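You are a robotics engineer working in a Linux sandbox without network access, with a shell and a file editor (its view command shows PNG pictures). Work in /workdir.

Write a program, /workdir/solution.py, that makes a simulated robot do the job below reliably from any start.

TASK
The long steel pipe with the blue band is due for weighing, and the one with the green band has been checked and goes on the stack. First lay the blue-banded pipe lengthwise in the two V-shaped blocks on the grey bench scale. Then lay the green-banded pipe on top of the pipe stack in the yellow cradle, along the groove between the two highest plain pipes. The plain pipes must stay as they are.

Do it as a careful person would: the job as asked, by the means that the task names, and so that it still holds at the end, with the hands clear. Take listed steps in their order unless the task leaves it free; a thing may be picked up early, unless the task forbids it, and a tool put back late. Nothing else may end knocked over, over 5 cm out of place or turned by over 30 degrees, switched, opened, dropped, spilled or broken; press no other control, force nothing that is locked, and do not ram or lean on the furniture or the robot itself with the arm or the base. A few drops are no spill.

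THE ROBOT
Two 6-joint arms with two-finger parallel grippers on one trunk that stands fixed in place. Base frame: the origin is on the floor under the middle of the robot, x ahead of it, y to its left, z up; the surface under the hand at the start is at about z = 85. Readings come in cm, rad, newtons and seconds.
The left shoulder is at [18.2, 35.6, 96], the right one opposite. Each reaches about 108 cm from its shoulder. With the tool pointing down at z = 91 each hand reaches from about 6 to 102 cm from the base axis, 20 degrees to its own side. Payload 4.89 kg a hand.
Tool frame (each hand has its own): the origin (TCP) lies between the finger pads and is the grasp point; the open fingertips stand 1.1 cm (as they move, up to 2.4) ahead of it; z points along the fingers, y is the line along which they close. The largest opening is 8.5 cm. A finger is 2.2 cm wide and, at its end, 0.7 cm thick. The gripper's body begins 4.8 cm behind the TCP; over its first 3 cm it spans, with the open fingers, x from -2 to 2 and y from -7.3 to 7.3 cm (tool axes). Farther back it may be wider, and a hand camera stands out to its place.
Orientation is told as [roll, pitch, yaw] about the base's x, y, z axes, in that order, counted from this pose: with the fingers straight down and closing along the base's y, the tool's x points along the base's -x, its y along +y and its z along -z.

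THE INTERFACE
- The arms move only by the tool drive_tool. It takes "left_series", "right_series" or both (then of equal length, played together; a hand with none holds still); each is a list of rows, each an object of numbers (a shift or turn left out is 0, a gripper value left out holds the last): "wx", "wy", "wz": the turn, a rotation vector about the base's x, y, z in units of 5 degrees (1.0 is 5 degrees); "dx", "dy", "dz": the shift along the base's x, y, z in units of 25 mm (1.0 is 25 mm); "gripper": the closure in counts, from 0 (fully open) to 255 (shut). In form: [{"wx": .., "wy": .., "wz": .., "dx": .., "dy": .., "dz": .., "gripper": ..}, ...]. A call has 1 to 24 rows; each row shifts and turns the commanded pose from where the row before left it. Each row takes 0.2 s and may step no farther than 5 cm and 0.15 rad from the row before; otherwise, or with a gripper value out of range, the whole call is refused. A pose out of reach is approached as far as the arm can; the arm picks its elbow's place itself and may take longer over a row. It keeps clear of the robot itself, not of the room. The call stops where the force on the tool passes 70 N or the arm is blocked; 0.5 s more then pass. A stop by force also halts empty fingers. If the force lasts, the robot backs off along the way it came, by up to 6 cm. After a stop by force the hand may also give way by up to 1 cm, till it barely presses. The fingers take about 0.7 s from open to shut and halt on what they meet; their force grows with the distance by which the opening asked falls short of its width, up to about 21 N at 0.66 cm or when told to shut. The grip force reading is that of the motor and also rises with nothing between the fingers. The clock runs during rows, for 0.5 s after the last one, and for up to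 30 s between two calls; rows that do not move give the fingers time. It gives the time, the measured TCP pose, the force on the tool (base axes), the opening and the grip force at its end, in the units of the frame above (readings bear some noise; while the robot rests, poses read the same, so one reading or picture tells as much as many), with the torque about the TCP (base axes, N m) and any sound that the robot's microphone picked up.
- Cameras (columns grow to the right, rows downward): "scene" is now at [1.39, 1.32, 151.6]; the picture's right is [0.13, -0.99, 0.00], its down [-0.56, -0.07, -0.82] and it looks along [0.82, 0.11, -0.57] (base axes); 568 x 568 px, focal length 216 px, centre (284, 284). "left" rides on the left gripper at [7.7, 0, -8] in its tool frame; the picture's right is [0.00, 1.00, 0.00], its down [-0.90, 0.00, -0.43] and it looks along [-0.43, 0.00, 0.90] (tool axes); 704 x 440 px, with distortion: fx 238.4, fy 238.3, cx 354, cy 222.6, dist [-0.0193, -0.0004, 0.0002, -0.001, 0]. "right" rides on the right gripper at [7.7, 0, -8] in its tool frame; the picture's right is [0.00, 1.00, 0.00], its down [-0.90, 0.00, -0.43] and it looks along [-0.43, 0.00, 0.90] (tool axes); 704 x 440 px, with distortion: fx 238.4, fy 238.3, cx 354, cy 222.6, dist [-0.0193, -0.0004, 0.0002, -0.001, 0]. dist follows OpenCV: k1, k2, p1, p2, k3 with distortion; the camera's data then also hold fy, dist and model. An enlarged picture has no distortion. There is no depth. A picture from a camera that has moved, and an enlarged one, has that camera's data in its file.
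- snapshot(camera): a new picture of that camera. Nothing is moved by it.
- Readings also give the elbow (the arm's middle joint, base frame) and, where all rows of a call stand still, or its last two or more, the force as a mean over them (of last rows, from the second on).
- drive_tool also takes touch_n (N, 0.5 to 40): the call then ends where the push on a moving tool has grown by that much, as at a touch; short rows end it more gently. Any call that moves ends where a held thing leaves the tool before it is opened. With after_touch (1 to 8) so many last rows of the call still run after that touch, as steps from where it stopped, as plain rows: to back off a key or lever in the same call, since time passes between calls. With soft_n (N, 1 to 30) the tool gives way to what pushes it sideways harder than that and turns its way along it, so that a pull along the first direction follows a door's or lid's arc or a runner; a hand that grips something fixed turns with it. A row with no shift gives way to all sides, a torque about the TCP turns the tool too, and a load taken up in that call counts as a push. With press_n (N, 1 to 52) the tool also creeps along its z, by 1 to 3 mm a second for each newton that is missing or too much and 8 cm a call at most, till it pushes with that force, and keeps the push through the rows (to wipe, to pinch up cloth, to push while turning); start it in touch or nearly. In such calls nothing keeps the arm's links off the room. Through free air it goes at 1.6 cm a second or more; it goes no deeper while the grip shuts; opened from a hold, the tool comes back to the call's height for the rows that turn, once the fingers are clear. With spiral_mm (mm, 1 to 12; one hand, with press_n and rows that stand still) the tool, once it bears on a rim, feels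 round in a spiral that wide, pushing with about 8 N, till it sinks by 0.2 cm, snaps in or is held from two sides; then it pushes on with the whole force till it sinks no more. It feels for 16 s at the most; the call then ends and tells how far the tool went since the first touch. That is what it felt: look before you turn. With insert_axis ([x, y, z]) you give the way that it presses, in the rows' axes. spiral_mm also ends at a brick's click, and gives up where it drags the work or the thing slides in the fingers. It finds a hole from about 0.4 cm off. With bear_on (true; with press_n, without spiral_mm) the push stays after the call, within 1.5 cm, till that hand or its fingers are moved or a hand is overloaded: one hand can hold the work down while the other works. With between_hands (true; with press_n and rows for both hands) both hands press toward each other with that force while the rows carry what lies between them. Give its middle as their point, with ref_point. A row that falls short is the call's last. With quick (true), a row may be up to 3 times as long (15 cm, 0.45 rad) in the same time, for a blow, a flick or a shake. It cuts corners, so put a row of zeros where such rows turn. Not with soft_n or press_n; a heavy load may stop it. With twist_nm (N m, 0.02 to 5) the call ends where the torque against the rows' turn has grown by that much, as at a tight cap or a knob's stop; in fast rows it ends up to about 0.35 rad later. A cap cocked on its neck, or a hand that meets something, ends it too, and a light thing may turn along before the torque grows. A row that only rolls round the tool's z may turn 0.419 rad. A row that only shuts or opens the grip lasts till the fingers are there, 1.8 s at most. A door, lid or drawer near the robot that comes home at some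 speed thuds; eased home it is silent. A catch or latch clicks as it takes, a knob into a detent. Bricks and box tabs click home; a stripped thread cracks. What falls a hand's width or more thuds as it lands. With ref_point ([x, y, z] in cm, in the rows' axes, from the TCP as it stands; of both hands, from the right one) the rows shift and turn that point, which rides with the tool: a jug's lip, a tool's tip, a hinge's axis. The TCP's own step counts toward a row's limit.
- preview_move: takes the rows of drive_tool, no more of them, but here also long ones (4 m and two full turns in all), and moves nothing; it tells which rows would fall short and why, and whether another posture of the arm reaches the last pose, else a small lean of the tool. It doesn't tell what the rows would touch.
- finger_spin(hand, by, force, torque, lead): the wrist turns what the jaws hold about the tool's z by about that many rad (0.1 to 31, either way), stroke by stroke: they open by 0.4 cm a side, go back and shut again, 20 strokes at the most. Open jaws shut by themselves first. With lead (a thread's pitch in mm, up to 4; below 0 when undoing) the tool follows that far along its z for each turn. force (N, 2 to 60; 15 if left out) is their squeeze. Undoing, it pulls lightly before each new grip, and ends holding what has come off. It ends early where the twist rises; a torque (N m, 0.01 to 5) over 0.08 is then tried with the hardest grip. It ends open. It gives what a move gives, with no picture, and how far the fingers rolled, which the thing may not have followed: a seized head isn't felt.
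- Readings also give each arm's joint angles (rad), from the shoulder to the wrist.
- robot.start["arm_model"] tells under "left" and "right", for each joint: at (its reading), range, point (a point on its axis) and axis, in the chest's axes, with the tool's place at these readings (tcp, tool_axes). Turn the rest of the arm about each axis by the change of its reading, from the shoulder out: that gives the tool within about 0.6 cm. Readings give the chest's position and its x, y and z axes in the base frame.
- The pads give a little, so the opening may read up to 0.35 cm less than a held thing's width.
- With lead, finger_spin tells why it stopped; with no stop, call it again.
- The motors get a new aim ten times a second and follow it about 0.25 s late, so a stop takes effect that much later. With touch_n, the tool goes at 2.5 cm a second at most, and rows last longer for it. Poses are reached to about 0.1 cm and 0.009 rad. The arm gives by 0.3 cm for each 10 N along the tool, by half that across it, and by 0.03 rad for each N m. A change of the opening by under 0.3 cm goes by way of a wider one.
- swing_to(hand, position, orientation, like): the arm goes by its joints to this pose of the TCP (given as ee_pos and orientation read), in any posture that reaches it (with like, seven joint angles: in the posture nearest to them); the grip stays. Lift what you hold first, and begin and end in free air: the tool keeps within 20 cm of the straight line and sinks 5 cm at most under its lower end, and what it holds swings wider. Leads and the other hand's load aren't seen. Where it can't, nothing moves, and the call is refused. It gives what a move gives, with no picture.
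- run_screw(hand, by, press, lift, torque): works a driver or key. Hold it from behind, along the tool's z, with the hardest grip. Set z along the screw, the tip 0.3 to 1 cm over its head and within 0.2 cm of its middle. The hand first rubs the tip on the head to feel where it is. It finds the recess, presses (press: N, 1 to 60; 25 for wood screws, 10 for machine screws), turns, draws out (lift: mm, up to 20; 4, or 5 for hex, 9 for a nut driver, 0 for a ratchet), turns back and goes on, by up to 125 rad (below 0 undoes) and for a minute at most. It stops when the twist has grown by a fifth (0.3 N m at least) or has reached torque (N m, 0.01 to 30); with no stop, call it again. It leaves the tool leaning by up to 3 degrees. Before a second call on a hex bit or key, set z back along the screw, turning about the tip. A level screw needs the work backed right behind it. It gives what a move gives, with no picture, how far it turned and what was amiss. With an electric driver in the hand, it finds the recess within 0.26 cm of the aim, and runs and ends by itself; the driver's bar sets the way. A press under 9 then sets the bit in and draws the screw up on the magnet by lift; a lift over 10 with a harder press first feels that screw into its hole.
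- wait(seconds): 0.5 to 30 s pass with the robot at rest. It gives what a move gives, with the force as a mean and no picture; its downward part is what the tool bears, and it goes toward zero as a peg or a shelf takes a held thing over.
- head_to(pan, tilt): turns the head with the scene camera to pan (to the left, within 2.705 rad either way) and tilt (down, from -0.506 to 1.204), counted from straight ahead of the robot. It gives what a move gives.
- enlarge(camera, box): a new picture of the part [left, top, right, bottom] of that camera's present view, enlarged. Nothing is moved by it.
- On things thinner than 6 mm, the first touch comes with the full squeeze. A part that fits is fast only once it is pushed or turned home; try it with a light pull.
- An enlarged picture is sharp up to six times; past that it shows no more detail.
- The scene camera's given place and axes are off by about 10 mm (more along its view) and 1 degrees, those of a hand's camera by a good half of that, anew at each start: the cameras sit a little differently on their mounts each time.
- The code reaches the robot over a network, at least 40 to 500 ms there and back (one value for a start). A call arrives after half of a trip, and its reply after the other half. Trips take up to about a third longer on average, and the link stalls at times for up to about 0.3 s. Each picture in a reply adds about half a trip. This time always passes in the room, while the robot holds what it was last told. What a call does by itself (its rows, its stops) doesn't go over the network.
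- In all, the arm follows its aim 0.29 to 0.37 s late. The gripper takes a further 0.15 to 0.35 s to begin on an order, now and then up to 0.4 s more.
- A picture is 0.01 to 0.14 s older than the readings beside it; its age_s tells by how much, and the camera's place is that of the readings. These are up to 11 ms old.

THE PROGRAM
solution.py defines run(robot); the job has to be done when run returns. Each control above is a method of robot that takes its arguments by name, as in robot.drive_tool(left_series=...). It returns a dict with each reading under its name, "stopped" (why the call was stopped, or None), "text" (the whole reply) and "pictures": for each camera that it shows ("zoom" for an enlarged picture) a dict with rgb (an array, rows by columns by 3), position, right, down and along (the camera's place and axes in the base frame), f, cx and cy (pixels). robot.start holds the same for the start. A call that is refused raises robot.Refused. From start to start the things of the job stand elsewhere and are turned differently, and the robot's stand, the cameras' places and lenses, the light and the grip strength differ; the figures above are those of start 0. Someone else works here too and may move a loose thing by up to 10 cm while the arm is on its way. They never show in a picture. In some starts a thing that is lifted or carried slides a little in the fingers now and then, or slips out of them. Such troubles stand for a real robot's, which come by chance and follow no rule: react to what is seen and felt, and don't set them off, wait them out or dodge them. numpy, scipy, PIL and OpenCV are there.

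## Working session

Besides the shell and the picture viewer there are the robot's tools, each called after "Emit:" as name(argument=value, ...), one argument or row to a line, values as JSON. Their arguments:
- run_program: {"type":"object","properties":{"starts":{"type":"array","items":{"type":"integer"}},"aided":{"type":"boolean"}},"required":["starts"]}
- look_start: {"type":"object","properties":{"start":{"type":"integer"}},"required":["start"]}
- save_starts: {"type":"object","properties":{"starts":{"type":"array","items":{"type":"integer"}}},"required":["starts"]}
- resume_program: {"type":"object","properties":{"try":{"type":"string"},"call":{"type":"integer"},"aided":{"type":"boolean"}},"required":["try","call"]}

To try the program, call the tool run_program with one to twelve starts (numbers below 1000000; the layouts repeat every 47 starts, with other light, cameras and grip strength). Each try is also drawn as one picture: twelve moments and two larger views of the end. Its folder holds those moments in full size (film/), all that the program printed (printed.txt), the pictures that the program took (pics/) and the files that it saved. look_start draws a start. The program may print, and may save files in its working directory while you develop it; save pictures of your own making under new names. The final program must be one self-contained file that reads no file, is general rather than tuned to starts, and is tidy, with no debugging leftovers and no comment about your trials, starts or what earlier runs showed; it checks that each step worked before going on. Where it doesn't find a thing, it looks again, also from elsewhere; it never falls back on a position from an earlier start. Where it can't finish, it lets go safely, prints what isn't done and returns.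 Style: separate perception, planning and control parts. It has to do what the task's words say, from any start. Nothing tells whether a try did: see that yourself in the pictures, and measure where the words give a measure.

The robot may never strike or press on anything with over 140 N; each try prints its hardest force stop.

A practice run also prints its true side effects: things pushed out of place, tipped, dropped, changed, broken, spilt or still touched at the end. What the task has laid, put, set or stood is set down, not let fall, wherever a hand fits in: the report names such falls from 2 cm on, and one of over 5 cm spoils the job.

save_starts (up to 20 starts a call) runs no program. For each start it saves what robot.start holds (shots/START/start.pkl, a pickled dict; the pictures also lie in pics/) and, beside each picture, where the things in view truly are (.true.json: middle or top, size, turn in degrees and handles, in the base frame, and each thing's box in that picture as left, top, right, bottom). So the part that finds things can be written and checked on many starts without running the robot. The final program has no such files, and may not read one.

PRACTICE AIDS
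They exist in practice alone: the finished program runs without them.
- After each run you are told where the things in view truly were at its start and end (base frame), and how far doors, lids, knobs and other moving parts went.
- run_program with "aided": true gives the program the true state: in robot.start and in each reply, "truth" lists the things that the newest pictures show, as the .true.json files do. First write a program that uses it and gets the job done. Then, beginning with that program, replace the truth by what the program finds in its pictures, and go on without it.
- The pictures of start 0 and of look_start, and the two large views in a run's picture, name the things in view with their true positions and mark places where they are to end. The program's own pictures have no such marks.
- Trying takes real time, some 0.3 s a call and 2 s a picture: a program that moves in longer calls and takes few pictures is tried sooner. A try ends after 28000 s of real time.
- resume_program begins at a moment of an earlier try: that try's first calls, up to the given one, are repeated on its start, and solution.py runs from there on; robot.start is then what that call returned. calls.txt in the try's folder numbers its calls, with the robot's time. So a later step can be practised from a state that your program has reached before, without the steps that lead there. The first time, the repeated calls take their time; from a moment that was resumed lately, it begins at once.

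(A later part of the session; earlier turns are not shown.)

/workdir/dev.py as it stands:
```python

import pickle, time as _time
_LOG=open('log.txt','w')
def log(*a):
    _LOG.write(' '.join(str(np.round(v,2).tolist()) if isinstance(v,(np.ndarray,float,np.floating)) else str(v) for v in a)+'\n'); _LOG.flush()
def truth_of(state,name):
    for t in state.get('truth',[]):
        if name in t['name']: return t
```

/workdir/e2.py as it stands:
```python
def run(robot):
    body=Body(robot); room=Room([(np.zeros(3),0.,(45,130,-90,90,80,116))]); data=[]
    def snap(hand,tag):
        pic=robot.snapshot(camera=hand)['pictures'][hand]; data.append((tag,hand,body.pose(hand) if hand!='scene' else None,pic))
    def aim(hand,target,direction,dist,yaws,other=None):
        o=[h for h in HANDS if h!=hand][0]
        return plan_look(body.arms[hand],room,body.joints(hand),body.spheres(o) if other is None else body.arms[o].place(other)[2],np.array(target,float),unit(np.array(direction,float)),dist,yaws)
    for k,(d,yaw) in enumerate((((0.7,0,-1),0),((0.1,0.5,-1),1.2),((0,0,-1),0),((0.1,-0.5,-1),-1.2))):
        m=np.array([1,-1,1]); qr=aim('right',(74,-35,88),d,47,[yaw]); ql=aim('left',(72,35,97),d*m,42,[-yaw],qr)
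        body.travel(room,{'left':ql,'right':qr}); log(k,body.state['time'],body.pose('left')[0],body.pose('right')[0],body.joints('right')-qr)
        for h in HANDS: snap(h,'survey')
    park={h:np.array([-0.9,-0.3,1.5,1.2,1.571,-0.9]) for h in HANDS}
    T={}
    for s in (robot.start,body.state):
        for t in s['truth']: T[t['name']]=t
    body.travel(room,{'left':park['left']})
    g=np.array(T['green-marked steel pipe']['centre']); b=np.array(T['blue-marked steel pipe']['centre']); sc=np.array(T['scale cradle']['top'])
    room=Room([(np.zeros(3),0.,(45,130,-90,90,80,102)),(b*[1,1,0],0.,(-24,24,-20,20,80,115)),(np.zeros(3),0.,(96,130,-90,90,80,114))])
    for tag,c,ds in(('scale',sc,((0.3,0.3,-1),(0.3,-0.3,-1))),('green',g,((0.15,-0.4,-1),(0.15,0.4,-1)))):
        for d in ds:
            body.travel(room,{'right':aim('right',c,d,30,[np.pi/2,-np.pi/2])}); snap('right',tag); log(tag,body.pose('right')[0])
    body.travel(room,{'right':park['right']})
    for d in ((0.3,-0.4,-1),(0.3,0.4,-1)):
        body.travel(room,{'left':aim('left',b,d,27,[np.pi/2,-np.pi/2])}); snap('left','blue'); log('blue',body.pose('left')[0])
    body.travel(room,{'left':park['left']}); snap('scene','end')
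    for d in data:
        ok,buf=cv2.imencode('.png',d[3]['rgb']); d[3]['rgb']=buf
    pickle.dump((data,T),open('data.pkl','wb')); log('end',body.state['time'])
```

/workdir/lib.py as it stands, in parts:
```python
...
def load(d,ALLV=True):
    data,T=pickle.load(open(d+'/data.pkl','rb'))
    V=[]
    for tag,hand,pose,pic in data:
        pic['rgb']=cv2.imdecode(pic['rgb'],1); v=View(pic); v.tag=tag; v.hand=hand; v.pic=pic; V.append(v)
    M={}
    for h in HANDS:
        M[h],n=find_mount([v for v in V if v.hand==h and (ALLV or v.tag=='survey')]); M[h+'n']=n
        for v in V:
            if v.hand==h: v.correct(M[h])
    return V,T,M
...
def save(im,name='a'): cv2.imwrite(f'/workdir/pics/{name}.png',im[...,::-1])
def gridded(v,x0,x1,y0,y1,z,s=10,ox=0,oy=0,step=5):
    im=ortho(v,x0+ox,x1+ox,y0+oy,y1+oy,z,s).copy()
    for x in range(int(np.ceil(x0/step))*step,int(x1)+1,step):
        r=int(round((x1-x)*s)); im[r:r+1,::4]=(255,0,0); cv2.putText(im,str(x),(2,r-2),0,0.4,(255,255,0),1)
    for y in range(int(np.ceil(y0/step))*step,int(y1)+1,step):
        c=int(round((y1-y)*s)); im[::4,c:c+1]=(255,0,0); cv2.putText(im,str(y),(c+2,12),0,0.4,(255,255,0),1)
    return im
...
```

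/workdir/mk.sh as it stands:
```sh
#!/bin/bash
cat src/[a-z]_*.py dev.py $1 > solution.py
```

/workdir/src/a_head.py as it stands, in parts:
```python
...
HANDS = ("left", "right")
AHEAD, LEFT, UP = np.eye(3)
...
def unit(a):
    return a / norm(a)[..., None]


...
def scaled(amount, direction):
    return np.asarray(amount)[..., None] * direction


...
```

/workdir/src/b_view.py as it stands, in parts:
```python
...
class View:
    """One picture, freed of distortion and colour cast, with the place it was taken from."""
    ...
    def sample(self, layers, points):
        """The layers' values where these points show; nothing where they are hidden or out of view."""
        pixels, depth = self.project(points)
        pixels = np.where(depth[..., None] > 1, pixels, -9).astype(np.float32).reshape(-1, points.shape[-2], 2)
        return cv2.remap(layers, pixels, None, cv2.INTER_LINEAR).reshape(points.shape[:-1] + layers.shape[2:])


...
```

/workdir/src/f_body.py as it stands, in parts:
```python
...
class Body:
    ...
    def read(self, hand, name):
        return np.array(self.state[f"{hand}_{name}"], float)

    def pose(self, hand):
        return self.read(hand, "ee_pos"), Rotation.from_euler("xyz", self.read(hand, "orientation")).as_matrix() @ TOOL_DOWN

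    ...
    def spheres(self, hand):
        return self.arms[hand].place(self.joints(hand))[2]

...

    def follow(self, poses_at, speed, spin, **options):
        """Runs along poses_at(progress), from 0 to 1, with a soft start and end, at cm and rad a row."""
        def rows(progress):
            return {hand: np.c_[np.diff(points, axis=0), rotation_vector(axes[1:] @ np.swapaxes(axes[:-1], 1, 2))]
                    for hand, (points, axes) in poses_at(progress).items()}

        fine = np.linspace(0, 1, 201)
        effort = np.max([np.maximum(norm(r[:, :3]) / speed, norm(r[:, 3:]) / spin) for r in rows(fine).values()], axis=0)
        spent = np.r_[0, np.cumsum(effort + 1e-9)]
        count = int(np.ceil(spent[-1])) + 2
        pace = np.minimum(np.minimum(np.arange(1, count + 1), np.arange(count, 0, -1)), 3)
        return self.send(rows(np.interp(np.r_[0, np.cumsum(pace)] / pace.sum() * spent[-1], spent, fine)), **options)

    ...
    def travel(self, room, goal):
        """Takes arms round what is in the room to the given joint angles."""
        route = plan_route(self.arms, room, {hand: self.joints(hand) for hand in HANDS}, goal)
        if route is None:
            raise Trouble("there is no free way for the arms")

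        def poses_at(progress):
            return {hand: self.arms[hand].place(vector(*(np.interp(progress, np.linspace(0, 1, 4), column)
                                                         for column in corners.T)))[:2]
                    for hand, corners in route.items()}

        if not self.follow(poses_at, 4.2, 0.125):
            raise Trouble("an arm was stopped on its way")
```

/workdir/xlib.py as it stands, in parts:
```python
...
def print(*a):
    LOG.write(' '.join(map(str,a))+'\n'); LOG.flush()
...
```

View /workdir/pics/a.png

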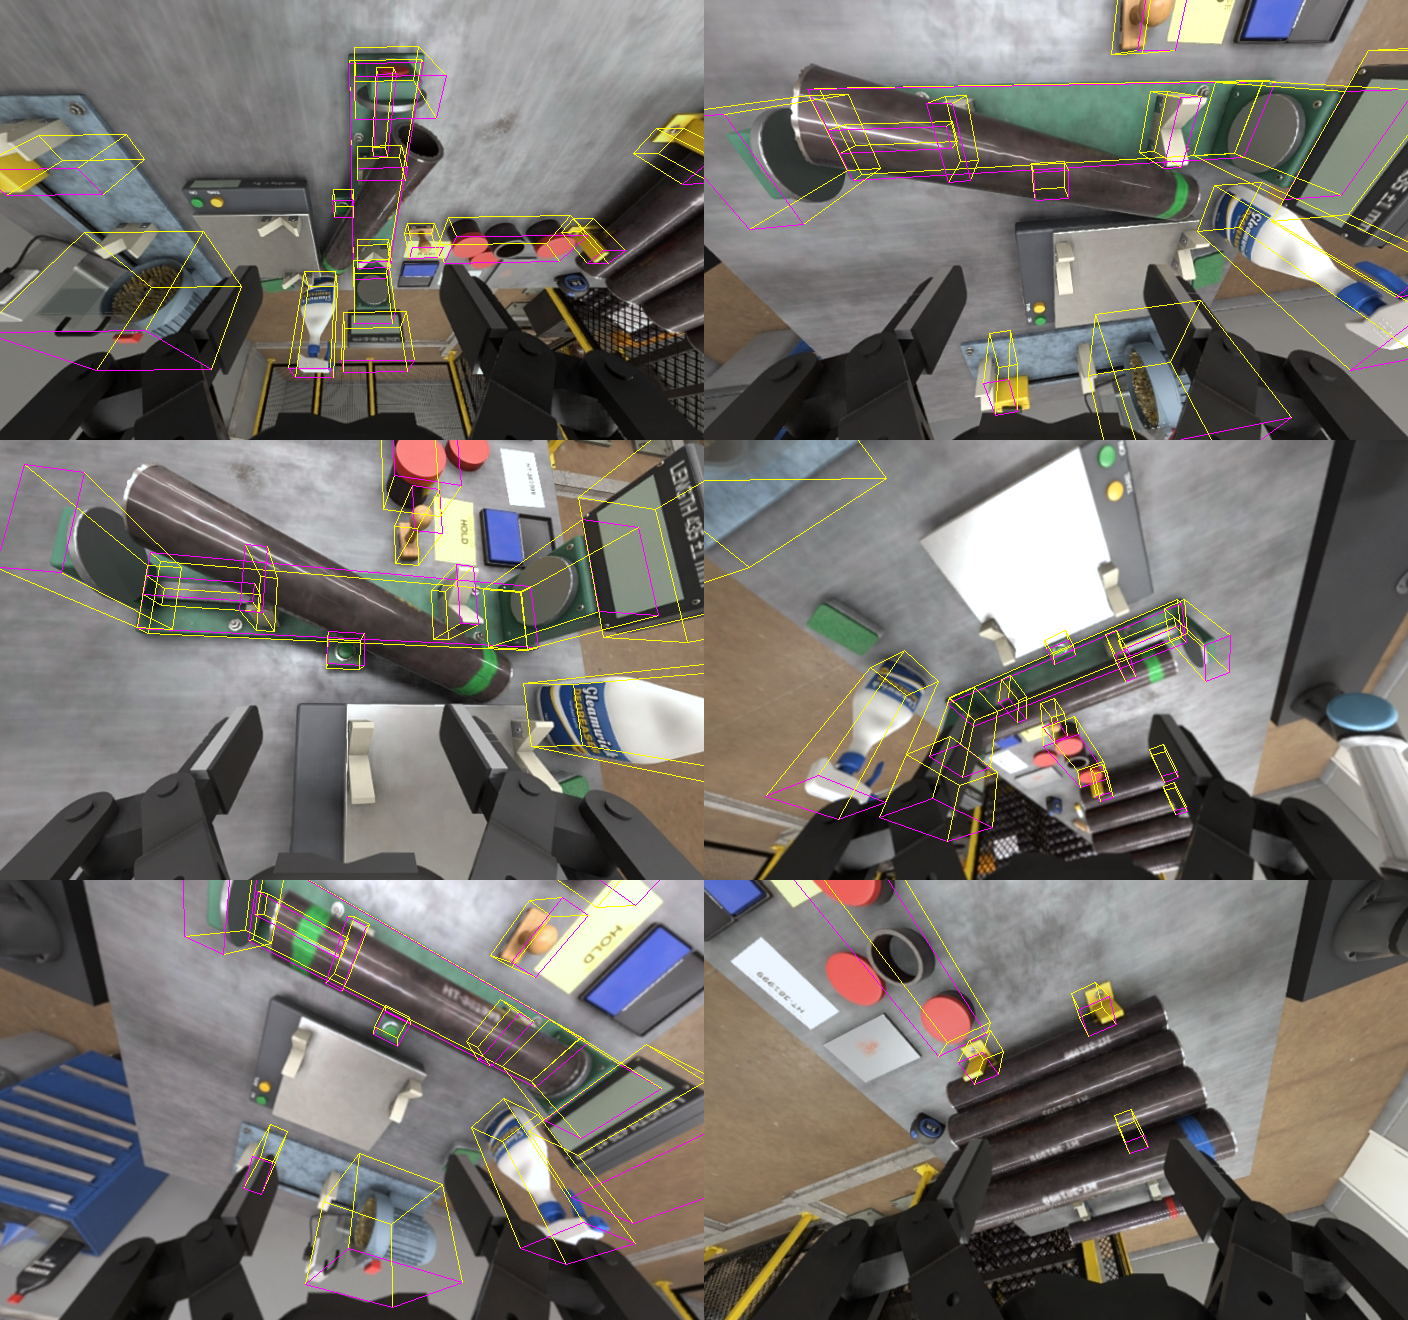

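```bash
cd /workdir; python3 - <<'EOF'
s=open('src/f_body.py').read()
s=s.replace("def follow(self, poses_at, speed, spin, **options):","def follow(self, poses_at, speed, spin, rest=0, **options):")
s=s.replace("pace = np.minimum(np.minimum(np.arange(1, count + 1), np.arange(count, 0, -1)), 3)","pace = np.r_[np.minimum(np.minimum(np.arange(1, count + 1), np.arange(count, 0, -1)), 3), np.zeros(rest)]")
s=s.replace("self.follow(poses_at, 4.2, 0.125)","self.follow(poses_at, 4.2, 0.125, rest=2)")
open('src/f_body.py','w').write(s)
s=open('e2.py').read()
s=s.replace("(((0.7,0,-1),0),((0.1,0.5,-1),1.2),((0,0,-1),0),((0.1,-0.5,-1),-1.2))","(((0.75,0,-1),0),((0.1,0.55,-1),1.4),((-0.1,0,-1),0),((0.1,-0.55,-1),-1.4))")
s=s.replace("(74,-35,88),d,47","(72,-38,88),d,48").replace("(72,35,97),d*m,42","(66,36,97),d*m,43")
s=s.replace("data.append((tag,hand,body.pose(hand) if hand!='scene' else None,pic))","data.append((tag,hand,[body.spheres(h) for h in HANDS],pic))")
s=s.replace("""    for d in ((0.3,-0.4,-1),(0.3,0.4,-1)):
        body.travel(room,{'left':aim('left',b,d,27,[np.pi/2,-np.pi/2])}); snap('left','blue'); log('blue',body.pose('left')[0])
    body.travel(room,{'left':park['left']}); snap('scene','end')
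""","    snap('scene','end')\n").replace("    body.travel(room,{'right':park['right']})\n","")
open('e2.py','w').write(s)
EOF
./mk.sh e2.py
```

```text
(no output)
```

Emit:
run_program(
  starts=[4,10,19,31,40,14,16,8],
  aided=true,
)

```text
start 4: the program ran to its end; ended at 42 s after 22 calls; force stops 0; side effects: none; picture: runs/016_start4/film.png
truly, at the start (base frame, cm): blue-marked steel pipe middle [75.8, 40.0, 110.9], turned -90.0 degrees; scale cradle top [74.0, -57.7, 92.3], turned -90.0 degrees; green-marked steel pipe middle [73.6, -26.6, 90.3], turned 169.0 degrees
truly, at the end (base frame, cm): blue-marked steel pipe middle [75.8, 40.0, 110.9], turned -90.0 degrees; scale cradle top [74.0, -57.7, 92.3], turned -90.0 degrees; green-marked steel pipe middle [73.6, -26.6, 90.3], turned 169.0 degrees; gauge power key middle [77.5, -37.5, 88.4], slid to -0.0 (shut 0.0, open 0.4); gauge anvil middle [52.0, -30.0, 93.0], slid to -0.0 (shut 0.0, open 6.2); bench scale middle [72.0, -64.2, 89.6], turned -90.0 degrees; rubber stamp middle [88.0, -18.0, 88.9], turned -85.0 degrees; tare key middle [59.5, -70.2, 89.6], slid to -0.0 (shut 0.0, open 0.4); red end cap middle [88.5, -7.0, 90.5], turned -10.0 degrees; scale power key middle [59.5, -74.2, 89.6], slid to -0.0 (shut 0.0, open 0.4); pipe sample ring middle [88.5, -7.0, 88.0], turned -10.0 degrees; hold ticket middle [97.2, -14.0, 85.0], its own corners [[93.6, -7.5, 85.0], [93.2, -20.2, 85.0], [100.8, -20.5, 85.0], [101.2, -7.8, 85.0]], 100% lying open; degreaser spray middle [112.0, -46.0, 98.5], turned -80.0 degrees
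truly, parts that move: gauge anvil slides from 0 (shut) to 62 (open) mm: -0 at the start, -0 to -0 on the way, -0 at the end; tare key slides from 0 (shut) to 4 (open) mm: -0 at the start, -0 to -0 on the way, -0 at the end; scale power key slides from 0 (shut) to 4 (open) mm: -0 at the start, -0 to -0 on the way, -0 at the end; gauge power key slides from 0 (shut) to 4 (open) mm: -0 at the start, -0 to -0 on the way, -0 at the end; degreaser spray trigger turns from 0 (shut) to 20 (open) degrees: -0 at the start, -0 to -0 on the way, -0 at the end; deburrer hood turns from 0 (shut) to 100 (open) degrees: -0 at the start, -0 to -0 on the way, -0 at the end; deburrer switch turns from -9 (shut) to 9 (open) degrees: -9 at the start, -9 to -9 on the way, -9 at the end; wire wheel turns from 0 (shut) to 360 (open) degrees: 0 at the start, 0 to 0 on the way, 0 at the end

start 10: the program ran to its end; ended at 39 s after 22 calls; force stops 0; side effects: none; picture: runs/016_start10/film.png
truly, at the start (base frame, cm): blue-marked steel pipe middle [75.8, 40.0, 110.9], turned -90.0 degrees; scale cradle top [81.3, -50.5, 92.3], turned -90.0 degrees; green-marked steel pipe middle [58.7, -24.8, 93.5], turned 56.0 degrees; pipe stack top top [76.0, 40.0, 107.1], turned -90.0 degrees; gauge anvil middle [52.0, -30.0, 93.0], slid to -0.0 (shut 0.0, open 6.2)
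truly, at the end (base frame, cm): blue-marked steel pipe middle [75.8, 40.0, 110.9], turned -90.0 degrees; scale cradle top [81.3, -50.5, 92.3], turned -90.0 degrees; green-marked steel pipe middle [58.7, -24.8, 93.5], turned 56.0 degrees; gauge anvil middle [52.0, -30.0, 93.0], slid to -0.0 (shut 0.0, open 6.2); bench scale middle [79.3, -57.0, 89.6], turned -90.0 degrees; rubber stamp middle [88.0, -18.0, 88.9], turned -85.0 degrees
truly, parts that move: gauge anvil slides from 0 (shut) to 62 (open) mm: -0 at the start, -0 to -0 on the way, -0 at the end; tare key slides from 0 (shut) to 4 (open) mm: -0 at the start, -0 to -0 on the way, -0 at the end; gauge power key slides from 0 (shut) to 4 (open) mm: -0 at the start, -0 to -0 on the way, -0 at the end; scale power key slides from 0 (shut) to 4 (open) mm: -0 at the start, -0 to -0 on the way, -0 at the end; degreaser spray trigger turns from 0 (shut) to 20 (open) degrees: -0 at the start, -0 to -0 on the way, -0 at the end; deburrer hood turns from 0 (shut) to 100 (open) degrees: -0 at the start, -0 to -0 on the way, -0 at the end; wire wheel turns from 0 (shut) to 360 (open) degrees: 0 at the start, 0 to 0 on the way, 0 at the end; deburrer switch turns from -9 (shut) to 9 (open) degrees: -9 at the start, -9 to -9 on the way, -9 at the end

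start 19: the program ran to its end; ended at 42 s after 22 calls; force stops 0; side effects: none; picture: runs/016_start19/film.png
truly, at the start (base frame, cm): blue-marked steel pipe middle [75.8, 45.0, 110.9], turned -90.0 degrees; scale cradle top [54.4, -45.5, 92.3], turned -90.0 degrees; green-marked steel pipe middle [72.4, -25.3, 90.5], turned 31.0 degrees; pipe stack top top [76.0, 45.0, 107.1], turned -90.0 degrees; gauge anvil middle [52.0, -25.0, 93.0], slid to -0.0 (shut 0.0, open 6.2)
truly, at the end (base frame, cm): blue-marked steel pipe middle [75.8, 45.0, 110.9], turned -90.0 degrees; scale cradle top [54.4, -45.5, 92.3], turned -90.0 degrees; green-marked steel pipe middle [72.4, -25.3, 90.5], turned 31.0 degrees; gauge power key middle [77.5, -32.5, 88.4], slid to -0.0 (shut 0.0, open 0.4); gauge anvil middle [52.0, -25.0, 93.0], slid to -0.0 (shut 0.0, open 6.2); bench scale middle [52.4, -52.0, 89.6], turned -90.0 degrees; rubber stamp middle [88.0, -13.0, 88.9], turned -85.0 degrees; tare key middle [39.9, -58.0, 89.6], slid to -0.0 (shut 0.0, open 0.4); degreaser spray trigger middle [111.4, -37.4, 107.5], turned to -0.0 degrees (shut 0.0, open 20.0); red end cap middle [88.5, -2.0, 90.5], turned -10.0 degrees; degreaser spray middle [112.0, -41.0, 98.5], turned -80.0 degrees
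truly, parts that move: gauge anvil slides from 0 (shut) to 62 (open) mm: -0 at the start, -0 to -0 on the way, -0 at the end; tare key slides from 0 (shut) to 4 (open) mm: -0 at the start, -0 to -0 on the way, -0 at the end; scale power key slides from 0 (shut) to 4 (open) mm: -0 at the start, -0 to -0 on the way, -0 at the end; deburrer hood turns from 0 (shut) to 100 (open) degrees: -0 at the start, -0 to -0 on the way, -0 at the end; gauge power key slides from 0 (shut) to 4 (open) mm: -0 at the start, -0 to -0 on the way, -0 at the end; degreaser spray trigger turns from 0 (shut) to 20 (open) degrees: -0 at the start, -0 to -0 on the way, -0 at the end; deburrer switch turns from -9 (shut) to 9 (open) degrees: -9 at the start, -9 to -9 on the way, -9 at the end

start 31: the program ran to its end; ended at 37 s after 22 calls; force stops 0; side effects: none; picture: runs/016_start31/film.png
truly, at the start (base frame, cm): blue-marked steel pipe middle [75.8, 45.0, 110.9], turned -90.0 degrees; scale cradle top [54.7, -45.5, 92.3], turned -90.0 degrees; green-marked steel pipe middle [72.3, -27.4, 90.6], turned -171.0 degrees; pipe stack top top [76.0, 45.0, 107.1], turned -90.0 degrees; gauge anvil middle [52.0, -25.0, 93.0], slid to -0.0 (shut 0.0, open 6.2)
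truly, at the end (base frame, cm): blue-marked steel pipe middle [75.8, 45.0, 110.9], turned -90.0 degrees; scale cradle top [54.7, -45.5, 92.3], turned -90.0 degrees; green-marked steel pipe middle [72.3, -27.4, 90.6], turned -171.0 degrees; gauge power key middle [77.5, -32.5, 88.4], slid to -0.0 (shut 0.0, open 0.4); gauge anvil middle [52.0, -25.0, 93.0], slid to -0.0 (shut 0.0, open 6.2); bench scale middle [52.8, -52.0, 89.6], turned -90.0 degrees; rubber stamp middle [88.0, -13.0, 88.9], turned -85.0 degrees; tare key middle [40.3, -58.0, 89.6], slid to -0.0 (shut 0.0, open 0.4); degreaser spray middle [112.0, -41.0, 98.5], turned -80.0 degrees
truly, parts that move: gauge anvil slides from 0 (shut) to 62 (open) mm: -0 at the start, -0 to -0 on the way, -0 at the end; tare key slides from 0 (shut) to 4 (open) mm: -0 at the start, -0 to -0 on the way, -0 at the end; scale power key slides from 0 (shut) to 4 (open) mm: -0 at the start, -0 to -0 on the way, -0 at the end; deburrer hood turns from 0 (shut) to 100 (open) degrees: -0 at the start, -0 to -0 on the way, -0 at the end; gauge power key slides from 0 (shut) to 4 (open) mm: -0 at the start, -0 to -0 on the way, -0 at the end; degreaser spray trigger turns from 0 (shut) to 20 (open) degrees: -0 at the start, -0 to -0 on the way, -0 at the end; deburrer switch turns from -9 (shut) to 9 (open) degrees: -9 at the start, -9 to -9 on the way, -9 at the end

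start 40: the program ran to its end; ended at 37 s after 22 calls; force stops 0; side effects: none; picture: runs/016_start40/film.png
truly, at the start (base frame, cm): blue-marked steel pipe middle [75.8, 40.0, 110.9], turned -90.0 degrees; scale cradle top [56.4, -51.6, 92.3], turned -93.0 degrees; green-marked steel pipe middle [79.7, -45.2, 88.8], turned -108.0 degrees; pipe stack top top [76.0, 40.0, 107.1], turned -90.0 degrees
truly, at the end (base frame, cm): blue-marked steel pipe middle [75.8, 40.0, 110.9], turned -90.0 degrees; scale cradle top [56.4, -51.6, 92.3], turned -93.0 degrees; green-marked steel pipe middle [79.7, -45.2, 88.8], turned -108.0 degrees; gauge power key middle [77.5, -37.5, 88.4], slid to -0.0 (shut 0.0, open 0.4); bench scale middle [54.0, -58.0, 89.6], turned -93.0 degrees; deburrer hood middle [91.3, -88.0, 103.6], turned to -0.0 degrees (shut 0.0, open 100.0); degreaser spray trigger middle [111.4, -42.4, 107.5], turned to -0.0 degrees (shut 0.0, open 20.0); wire wheel middle [98.9, -88.0, 96.6], turned to 0.0 degrees (shut 0.0, open 360.0); degreaser spray middle [112.0, -46.0, 98.5], turned -80.0 degrees; sponge middle [111.0, -60.0, 86.6]; tare key middle [41.2, -63.3, 89.6], slid to -0.0 (shut 0.0, open 0.4); gauge anvil middle [52.0, -30.0, 93.0], slid to -0.0 (shut 0.0, open 6.2); scale power key middle [41.0, -67.3, 89.6], slid to -0.0 (shut 0.0, open 0.4)
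truly, parts that move: gauge anvil slides from 0 (shut) to 62 (open) mm: -0 at the start, -0 to -0 on the way, -0 at the end; gauge power key slides from 0 (shut) to 4 (open) mm: -0 at the start, -0 to -0 on the way, -0 at the end; tare key slides from 0 (shut) to 4 (open) mm: -0 at the start, -0 to -0 on the way, -0 at the end; degreaser spray trigger turns from 0 (shut) to 20 (open) degrees: -0 at the start, -0 to -0 on the way, -0 at the end; scale power key slides from 0 (shut) to 4 (open) mm: -0 at the start, -0 to -0 on the way, -0 at the end; deburrer switch turns from -9 (shut) to 9 (open) degrees: -9 at the start, -9 to -9 on the way, -9 at the end; deburrer hood turns from 0 (shut) to 100 (open) degrees: -0 at the start, -0 to -0 on the way, -0 at the end; wire wheel turns from 0 (shut) to 360 (open) degrees: 0 at the start, 0 to 0 on the way, 0 at the end

start 14: the program ran to its end; ended at 33 s after 22 calls; force stops 0; side effects: none; picture: runs/016_start14/film.png
truly, at the start (base frame, cm): blue-marked steel pipe middle [75.8, 40.0, 110.9], turned -90.0 degrees; scale cradle top [63.7, -50.9, 92.3], turned -90.0 degrees; green-marked steel pipe middle [79.4, -34.5, 92.6], turned 116.0 degrees; pipe stack top top [76.0, 40.0, 107.1], turned -90.0 degrees; gauge anvil middle [52.0, -30.0, 93.0], slid to -0.0 (shut 0.0, open 6.2)
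truly, at the end (base frame, cm): blue-marked steel pipe middle [75.8, 40.0, 110.9], turned -90.0 degrees; scale cradle top [63.7, -50.9, 92.3], turned -90.0 degrees; green-marked steel pipe middle [79.4, -34.5, 92.6], turned 116.0 degrees; bench scale middle [61.7, -57.4, 89.6], turned -90.0 degrees; gauge anvil middle [52.0, -30.0, 93.0], slid to -0.0 (shut 0.0, open 6.2); degreaser spray trigger middle [111.4, -42.4, 107.5], turned to -0.0 degrees (shut 0.0, open 20.0); rubber stamp middle [88.0, -18.0, 88.9], turned -85.0 degrees; degreaser spray middle [112.0, -46.0, 98.5], turned -80.0 degrees; sponge middle [111.0, -60.0, 86.6]; deburrer hood middle [91.3, -88.0, 103.6], turned to -0.0 degrees (shut 0.0, open 100.0)
truly, parts that move: gauge anvil slides from 0 (shut) to 62 (open) mm: -0 at the start, -0 to -0 on the way, -0 at the end; tare key slides from 0 (shut) to 4 (open) mm: -0 at the start, -0 to -0 on the way, -0 at the end; scale power key slides from 0 (shut) to 4 (open) mm: -0 at the start, -0 to -0 on the way, -0 at the end; gauge power key slides from 0 (shut) to 4 (open) mm: 3.3 at the start, 3.3 to 3.3 on the way, 3.3 at the end; degreaser spray trigger turns from 0 (shut) to 20 (open) degrees: -0 at the start, -0 to -0 on the way, -0 at the end; deburrer switch turns from -9 (shut) to 9 (open) degrees: -9 at the start, -9 to -9 on the way, -9 at the end; deburrer hood turns from 0 (shut) to 100 (open) degrees: -0 at the start, -0 to -0 on the way, -0 at the end

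start 16: the program ran to its end; ended at 34 s after 22 calls; force stops 0; side effects: none; picture: runs/016_start16/film.png
truly, at the start (base frame, cm): blue-marked steel pipe middle [75.8, 40.0, 110.9], turned -90.0 degrees; scale cradle top [86.2, -50.5, 92.3], turned -90.0 degrees; green-marked steel pipe middle [78.0, -28.1, 95.4], turned 97.0 degrees; pipe stack top top [76.0, 40.0, 107.1], turned -90.0 degrees
truly, at the end (base frame, cm): blue-marked steel pipe middle [75.8, 40.0, 110.9], turned -90.0 degrees; scale cradle top [86.2, -50.5, 92.3], turned -90.0 degrees; green-marked steel pipe middle [78.0, -28.1, 95.4], turned 97.0 degrees; gauge power key middle [77.5, -37.5, 88.4], slid to -0.0 (shut 0.0, open 0.4); bench scale middle [84.2, -57.0, 89.6], turned -90.0 degrees; tare key middle [71.7, -63.0, 89.6], slid to -0.0 (shut 0.0, open 0.4); gauge anvil middle [52.0, -30.0, 93.0], slid to -0.0 (shut 0.0, open 6.2); scale power key middle [71.7, -67.0, 89.6], slid to -0.0 (shut 0.0, open 0.4); rubber stamp middle [88.0, -18.0, 88.9], turned -85.0 degrees; degreaser spray trigger middle [111.4, -42.4, 107.5], turned to -0.0 degrees (shut 0.0, open 20.0); degreaser spray middle [112.0, -46.0, 98.5], turned -80.0 degrees; red end cap middle [88.5, -7.0, 90.5], turned -10.0 degrees; pipe sample ring middle [88.5, -7.0, 88.0], turned -10.0 degrees; hold ticket middle [97.2, -14.0, 85.0], its own corners [[93.6, -7.5, 85.0], [93.2, -20.2, 85.0], [100.8, -20.5, 85.0], [101.2, -7.8, 85.0]], 100% lying open
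truly, parts that move: gauge anvil slides from 0 (shut) to 62 (open) mm: -0 at the start, -0 to -0 on the way, -0 at the end; tare key slides from 0 (shut) to 4 (open) mm: -0 at the start, -0 to -0 on the way, -0 at the end; gauge power key slides from 0 (shut) to 4 (open) mm: -0 at the start, -0 to -0 on the way, -0 at the end; scale power key slides from 0 (shut) to 4 (open) mm: -0 at the start, -0 to -0 on the way, -0 at the end; degreaser spray trigger turns from 0 (shut) to 20 (open) degrees: -0 at the start, -0 to -0 on the way, -0 at the end; deburrer hood turns from 0 (shut) to 100 (open) degrees: -0 at the start, -0 to -0 on the way, -0 at the end; wire wheel turns from 0 (shut) to 360 (open) degrees: 0 at the start, 0 to 0 on the way, 0 at the end; deburrer switch turns from -9 (shut) to 9 (open) degrees: -9 at the start, -9 to -9 on the way, -9 at the end

start 8: the program ran to its end; ended at 34 s after 22 calls; force stops 0; side effects: none; picture: runs/016_start8/film.png
truly, at the start (base frame, cm): blue-marked steel pipe middle [75.8, 45.0, 110.9], turned -90.0 degrees; scale cradle top [83.1, -45.5, 92.3], turned -90.0 degrees; green-marked steel pipe middle [75.6, -25.0, 94.4], turned 90.0 degrees; pipe stack top top [76.0, 45.0, 107.1], turned -90.0 degrees
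truly, at the end (base frame, cm): blue-marked steel pipe middle [75.8, 45.0, 110.9], turned -90.0 degrees; scale cradle top [83.1, -45.5, 92.3], turned -90.0 degrees; green-marked steel pipe middle [75.6, -25.0, 94.4], turned 90.0 degrees; gauge power key middle [77.5, -32.5, 88.4], slid to -0.0 (shut 0.0, open 0.4); bench scale middle [81.1, -52.0, 89.6], turned -90.0 degrees; gauge anvil middle [52.0, -25.0, 93.0], slid to -0.0 (shut 0.0, open 6.2); rubber stamp middle [88.0, -13.0, 88.9], turned -85.0 degrees; degreaser spray middle [112.0, -41.0, 98.5], turned -80.0 degrees; red end cap middle [88.5, -2.0, 90.5], turned -10.0 degrees
truly, parts that move: gauge anvil slides from 0 (shut) to 62 (open) mm: -0 at the start, -0 to -0 on the way, -0 at the end; tare key slides from 0 (shut) to 4 (open) mm: -0 at the start, -0 to -0 on the way, -0 at the end; gauge power key slides from 0 (shut) to 4 (open) mm: -0 at the start, -0 to -0 on the way, -0 at the end; scale power key slides from 0 (shut) to 4 (open) mm: -0 at the start, -0 to -0 on the way, -0 at the end; deburrer hood turns from 0 (shut) to 100 (open) degrees: -0 at the start, -0 to -0 on the way, -0 at the end; wire wheel turns from 0 (shut) to 360 (open) degrees: 0 at the start, 0 to 0 on the way, 0 at the end; degreaser spray trigger turns from 0 (shut) to 20 (open) degrees: -0 at the start, -0 to -0 on the way, -0 at the end; deburrer switch turns from -9 (shut) to 9 (open) degrees: -9 at the start, -9 to -9 on the way, -9 at the end
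```

```bash
cd /workdir; mkdir -p data; for d in runs/015_* runs/016_*; do n=${d##*start}; mkdir -p data/$n; cp $d/data.pkl data/$n/; done
python3 - <<'EOF'
s=open('lib.py').read()
s=s.replace("v=View(pic);","v=View(pic,[p[:13] if h==hand else p for h,p in zip(HANDS,pose)] if isinstance(pose,list) else ());")
s+='''
import os
def cached(n):
    f=f'/tmp/cache{n}.pkl'
    if not os.path.exists(f):
        V,T,M=load(f'/workdir/data/{n}',False)
        pickle.dump(([v.__dict__ for v in V],T,M),open(f,'wb'))
    D,T,M=pickle.load(open(f,'rb')); V=[]
    for d in D: v=View.__new__(View); v.__dict__=d; V.append(v)
    return V,T,M
SETS=sorted(int(n) for n in os.listdir('/workdir/data'))
def pic(v): return np.clip(v.colour*150*(0.6+0.4*v.clear[...,None]),0,255).astype(np.uint8)
'''
open('lib.py','w').write(s)
EOF
cat > t3.py <<'EOF'
from lib import *
ims=[]
for n in (4,10,19,31,40,14,16,8):
    V,T,M=cached(n); print(n,M['leftn'],M['rightn'],M['left'][:3].round(1),M['right'][:3].round(1))
    gy=T['blue-marked steel pipe']['centre'][1]-70
    R=[v for v in V if v.hand=='right']
    ims.append(gridded(R[3],-45,40,-45,27,90,5,76,gy,10))
save(np.vstack([np.hstack(ims[:4]),np.hstack(ims[4:])]))
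EOF
python3 t3.py
```

```text
4 154 103 [-0.3  0.3  0.3] [0.2 0.4 0.7]
10 179 119 [-0.1  0.1 -0.4] [0.3 0.  0.7]
19 153 184 [-0.4 -0.4  0.6] [-0.7  0.3  1.6]
31 225 141 [ 0.3 -0.2  0.2] [0.1 0.2 0.8]
40 161 191 [ 0.5  0.2 -0.1] [ 0.  -0.1 -1.1]
14 152 176 [ 0.3 -0.2  1.1] [-0.3  0.1  1.2]
16 182 161 [ 0.2  0.  -0.3] [0.1 0.3 0.6]
8 240 171 [ 0.   0.4 -0.3] [-0.1  0.3 -0.5]
```

View /workdir/pics/a.png

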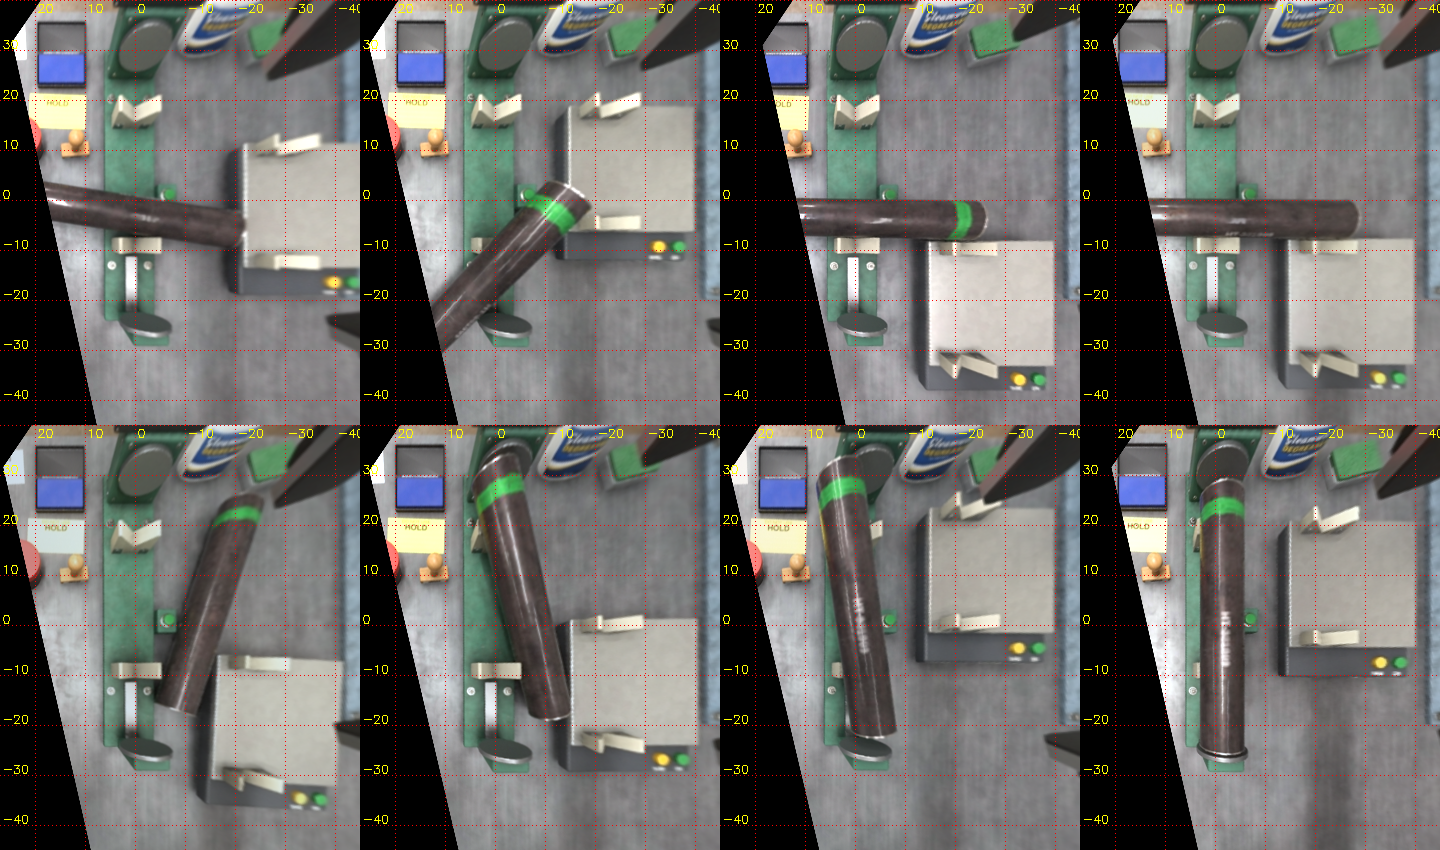

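```bash
cd /workdir; cat > t3.py <<'EOF'
from lib import *
np.set_printoptions(precision=2,suppress=True,linewidth=200)
def L(v,P): return np.log(v.sample(v.colour,np.array(P,float)[None])[0]+0.03)
def feat(l): return np.stack([l.mean(-1),l[...,1]-np.maximum(l[...,0],l[...,2]),l[...,2]-l[...,0],np.minimum(l[...,0],l[...,1])-l[...,2]],-1)
for n in SETS:
    V,T,M=cached(n); b=np.array(T['blue-marked steel pipe']['centre']); g=np.array(T['green-marked steel pipe']['centre']); sc=np.array(T['scale cradle']['top'])*[1,1,0]; G=np.array([b[0]+.2,b[1]-70,0])
    Lv=[v for v in V if v.hand=='left']; Rv=[v for v in V if v.hand=='right']
    s=np.arange(-22,-12,0.05); out=[]
    for v in Lv[:2]:
        nrm=v.origin-b; nrm[0]=0; f=feat(L(v,b+scaled(s,AHEAD)+3.8*unit(nrm)))[:,2]; k=s[f>f.max()/2]; out+=[k.min(),k.max()]
    print(n,'blue band',np.array(out),'col',feat(L(Lv[0],[b+[-17,0,3.8]]))[0],'body',feat(L(Lv[0],[b+[-8,0,3.8]]))[0])
    if n in(0,8):
        sg=1 if n==8 else -1; out=[]
        for v in Rv[-2:]:
            nrm=v.origin-g; nrm[0]=0; f=feat(L(v,g-sg*scaled(s,AHEAD)+3.8*unit(nrm)))[:,1]; k=s[f>f.max()/2]; out+=[k.min(),k.max()]
        print('   green band',np.array(out),[feat(L(v,[g+[17.3*sg,0,3.8]]))[0] for v in Rv[1::2]])
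    v=Rv[3]
    print('   yk,gk,disp,plate',*feat(L(v,[sc+[-14.5,-12.5,89.8],sc+[-14.5,-16.5,89.8],sc+[-14.5,-5,89.4],G+[-17,-3.5,87]])))
EOF
python3 t3.py
```

```text
0 blue band [-18.55 -16.2  -18.8  -16.4 ] col [ 0.18 -0.36  0.65 -0.65] body [-0.22 -0.08 -0.09  0.01]
   green band [-19.   -16.45 -18.85 -16.55] [array([ 0.03,  0.53,  0.14, -0.14], dtype=float32), array([-0.16,  0.64,  0.19, -0.19], dtype=float32), array([-3.51,  0.  ,  0.  ,  0.  ], dtype=float32), array([-0.24,  0.68,  0.24, -0.24], dtype=float32)]
   yk,gk,disp,plate [-0.01 -0.21 -1.37  1.16] [-0.33  0.57  0.15 -0.15] [-0.28 -0.05  0.05 -0.05] [-0.45  0.66  0.16 -0.16]
4 blue band [-18.75 -16.6  -19.   -16.75] col [ 0.05 -0.42  0.77 -0.77] body [-0.18 -0.07 -0.07  0.  ]
   yk,gk,disp,plate [ 0.24 -0.17 -1.14  0.97] [-0.14  0.49  0.21 -0.21] [-0.36 -0.06  0.07 -0.07] [-0.18  0.14  0.15 -0.15]
8 blue band [-18.9  -16.45 -18.95 -16.45] col [-0.1  -0.44  0.85 -0.85] body [-0.39 -0.08 -0.07 -0.  ]
   green band [-19.4  -16.65 -19.05 -16.65] [array([-0.15,  0.48,  0.15, -0.15], dtype=float32), array([-0.44,  0.71,  0.23, -0.23], dtype=float32), array([-3.51,  0.  ,  0.  ,  0.  ], dtype=float32), array([-0.24,  0.59,  0.2 , -0.2 ], dtype=float32)]
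   yk,gk,disp,plate [ 0.23 -0.09 -0.89  0.8 ] [-0.21  0.61  0.21 -0.21] [-0.48 -0.04  0.05 -0.05] [-0.28 -0.07 -0.05 -0.02]
10 blue band [-18.75 -16.65 -18.8  -16.55] col [ 0.   -0.43  0.79 -0.79] body [-0.12 -0.07 -0.07  0.  ]
   yk,gk,disp,plate [ 0.17 -0.2  -1.42  1.22] [-0.16  0.61  0.22 -0.22] [-0.37 -0.04  0.07 -0.07] [-1.03 -0.11 -0.15  0.05]
14 blue band [-18.55 -16.4  -18.8  -16.6 ] col [-0.04 -0.48  0.92 -0.92] body [-0.21 -0.07 -0.07  0.  ]
   yk,gk,disp,plate [ 0.19 -0.15 -1.16  1.01] [-0.19  0.57  0.18 -0.18] [-0.41 -0.04  0.06 -0.06] [-0.29  0.14  0.14 -0.14]
16 blue band [-18.75 -16.65 -18.9  -16.65] col [-0.03 -0.41  0.79 -0.79] body [ 0.04 -0.05 -0.06  0.01]
   yk,gk,disp,plate [ 0.18 -0.12 -1.03  0.91] [-0.21  0.59  0.21 -0.21] [-0.42 -0.04  0.06 -0.06] [-0.85 -0.11 -0.14  0.03]
19 blue band [-18.9  -16.25 -18.85 -16.35] col [-0.09 -0.47  0.91 -0.91] body [-0.16 -0.07 -0.08  0.01]
   yk,gk,disp,plate [ 0.18 -0.21 -1.3   1.1 ] [-0.19  0.58  0.23 -0.23] [-0.45 -0.04  0.05 -0.05] [-0.06  0.11  0.16 -0.16]
31 blue band [-18.9  -16.45 -18.95 -16.5 ] col [-0.06 -0.4   0.78 -0.78] body [-0.22 -0.07 -0.06 -0.  ]
   yk,gk,disp,plate [ 0.27  0.02 -0.62  0.62] [-0.17  0.6   0.21 -0.21] [-0.6  -0.04  0.04 -0.04] [-0.11  0.14  0.14 -0.14]
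40 blue band [-18.8  -16.65 -18.85 -16.5 ] col [-0.04 -0.45  0.88 -0.88] body [-0.2  -0.07 -0.07  0.01]
   yk,gk,disp,plate [ 0.05  0.   -0.34  0.34] [-0.3   0.24  0.05 -0.05] [-0.33 -0.02  0.05 -0.05] [-0.28  0.15  0.12 -0.12]
46 blue band [-18.9  -16.7  -18.75 -16.3 ] col [ 0.29 -0.23  0.39 -0.39] body [-0.29 -0.08 -0.09  0.  ]
   yk,gk,disp,plate [ 0.21 -0.11 -0.98  0.87] [-0.22  0.56  0.17 -0.17] [-0.4  -0.04  0.05 -0.05] [-0.82 -0.15 -0.18  0.03]
```

```bash
cd /workdir; cat > t3.py <<'EOF'
from lib import *
V,T,M=cached(8); Lv=[v for v in V if v.hand=='left']
save(np.hstack([gridded(Lv[3],-28,28,-25,5,85.5,14,76,45),gridded(Lv[3],-28,28,-25,5,97,14,76,45),gridded(Lv[1],-28,28,-5,35,97,14,76,45)]))
EOF
python3 t3.py
```

```text
(no output)
```

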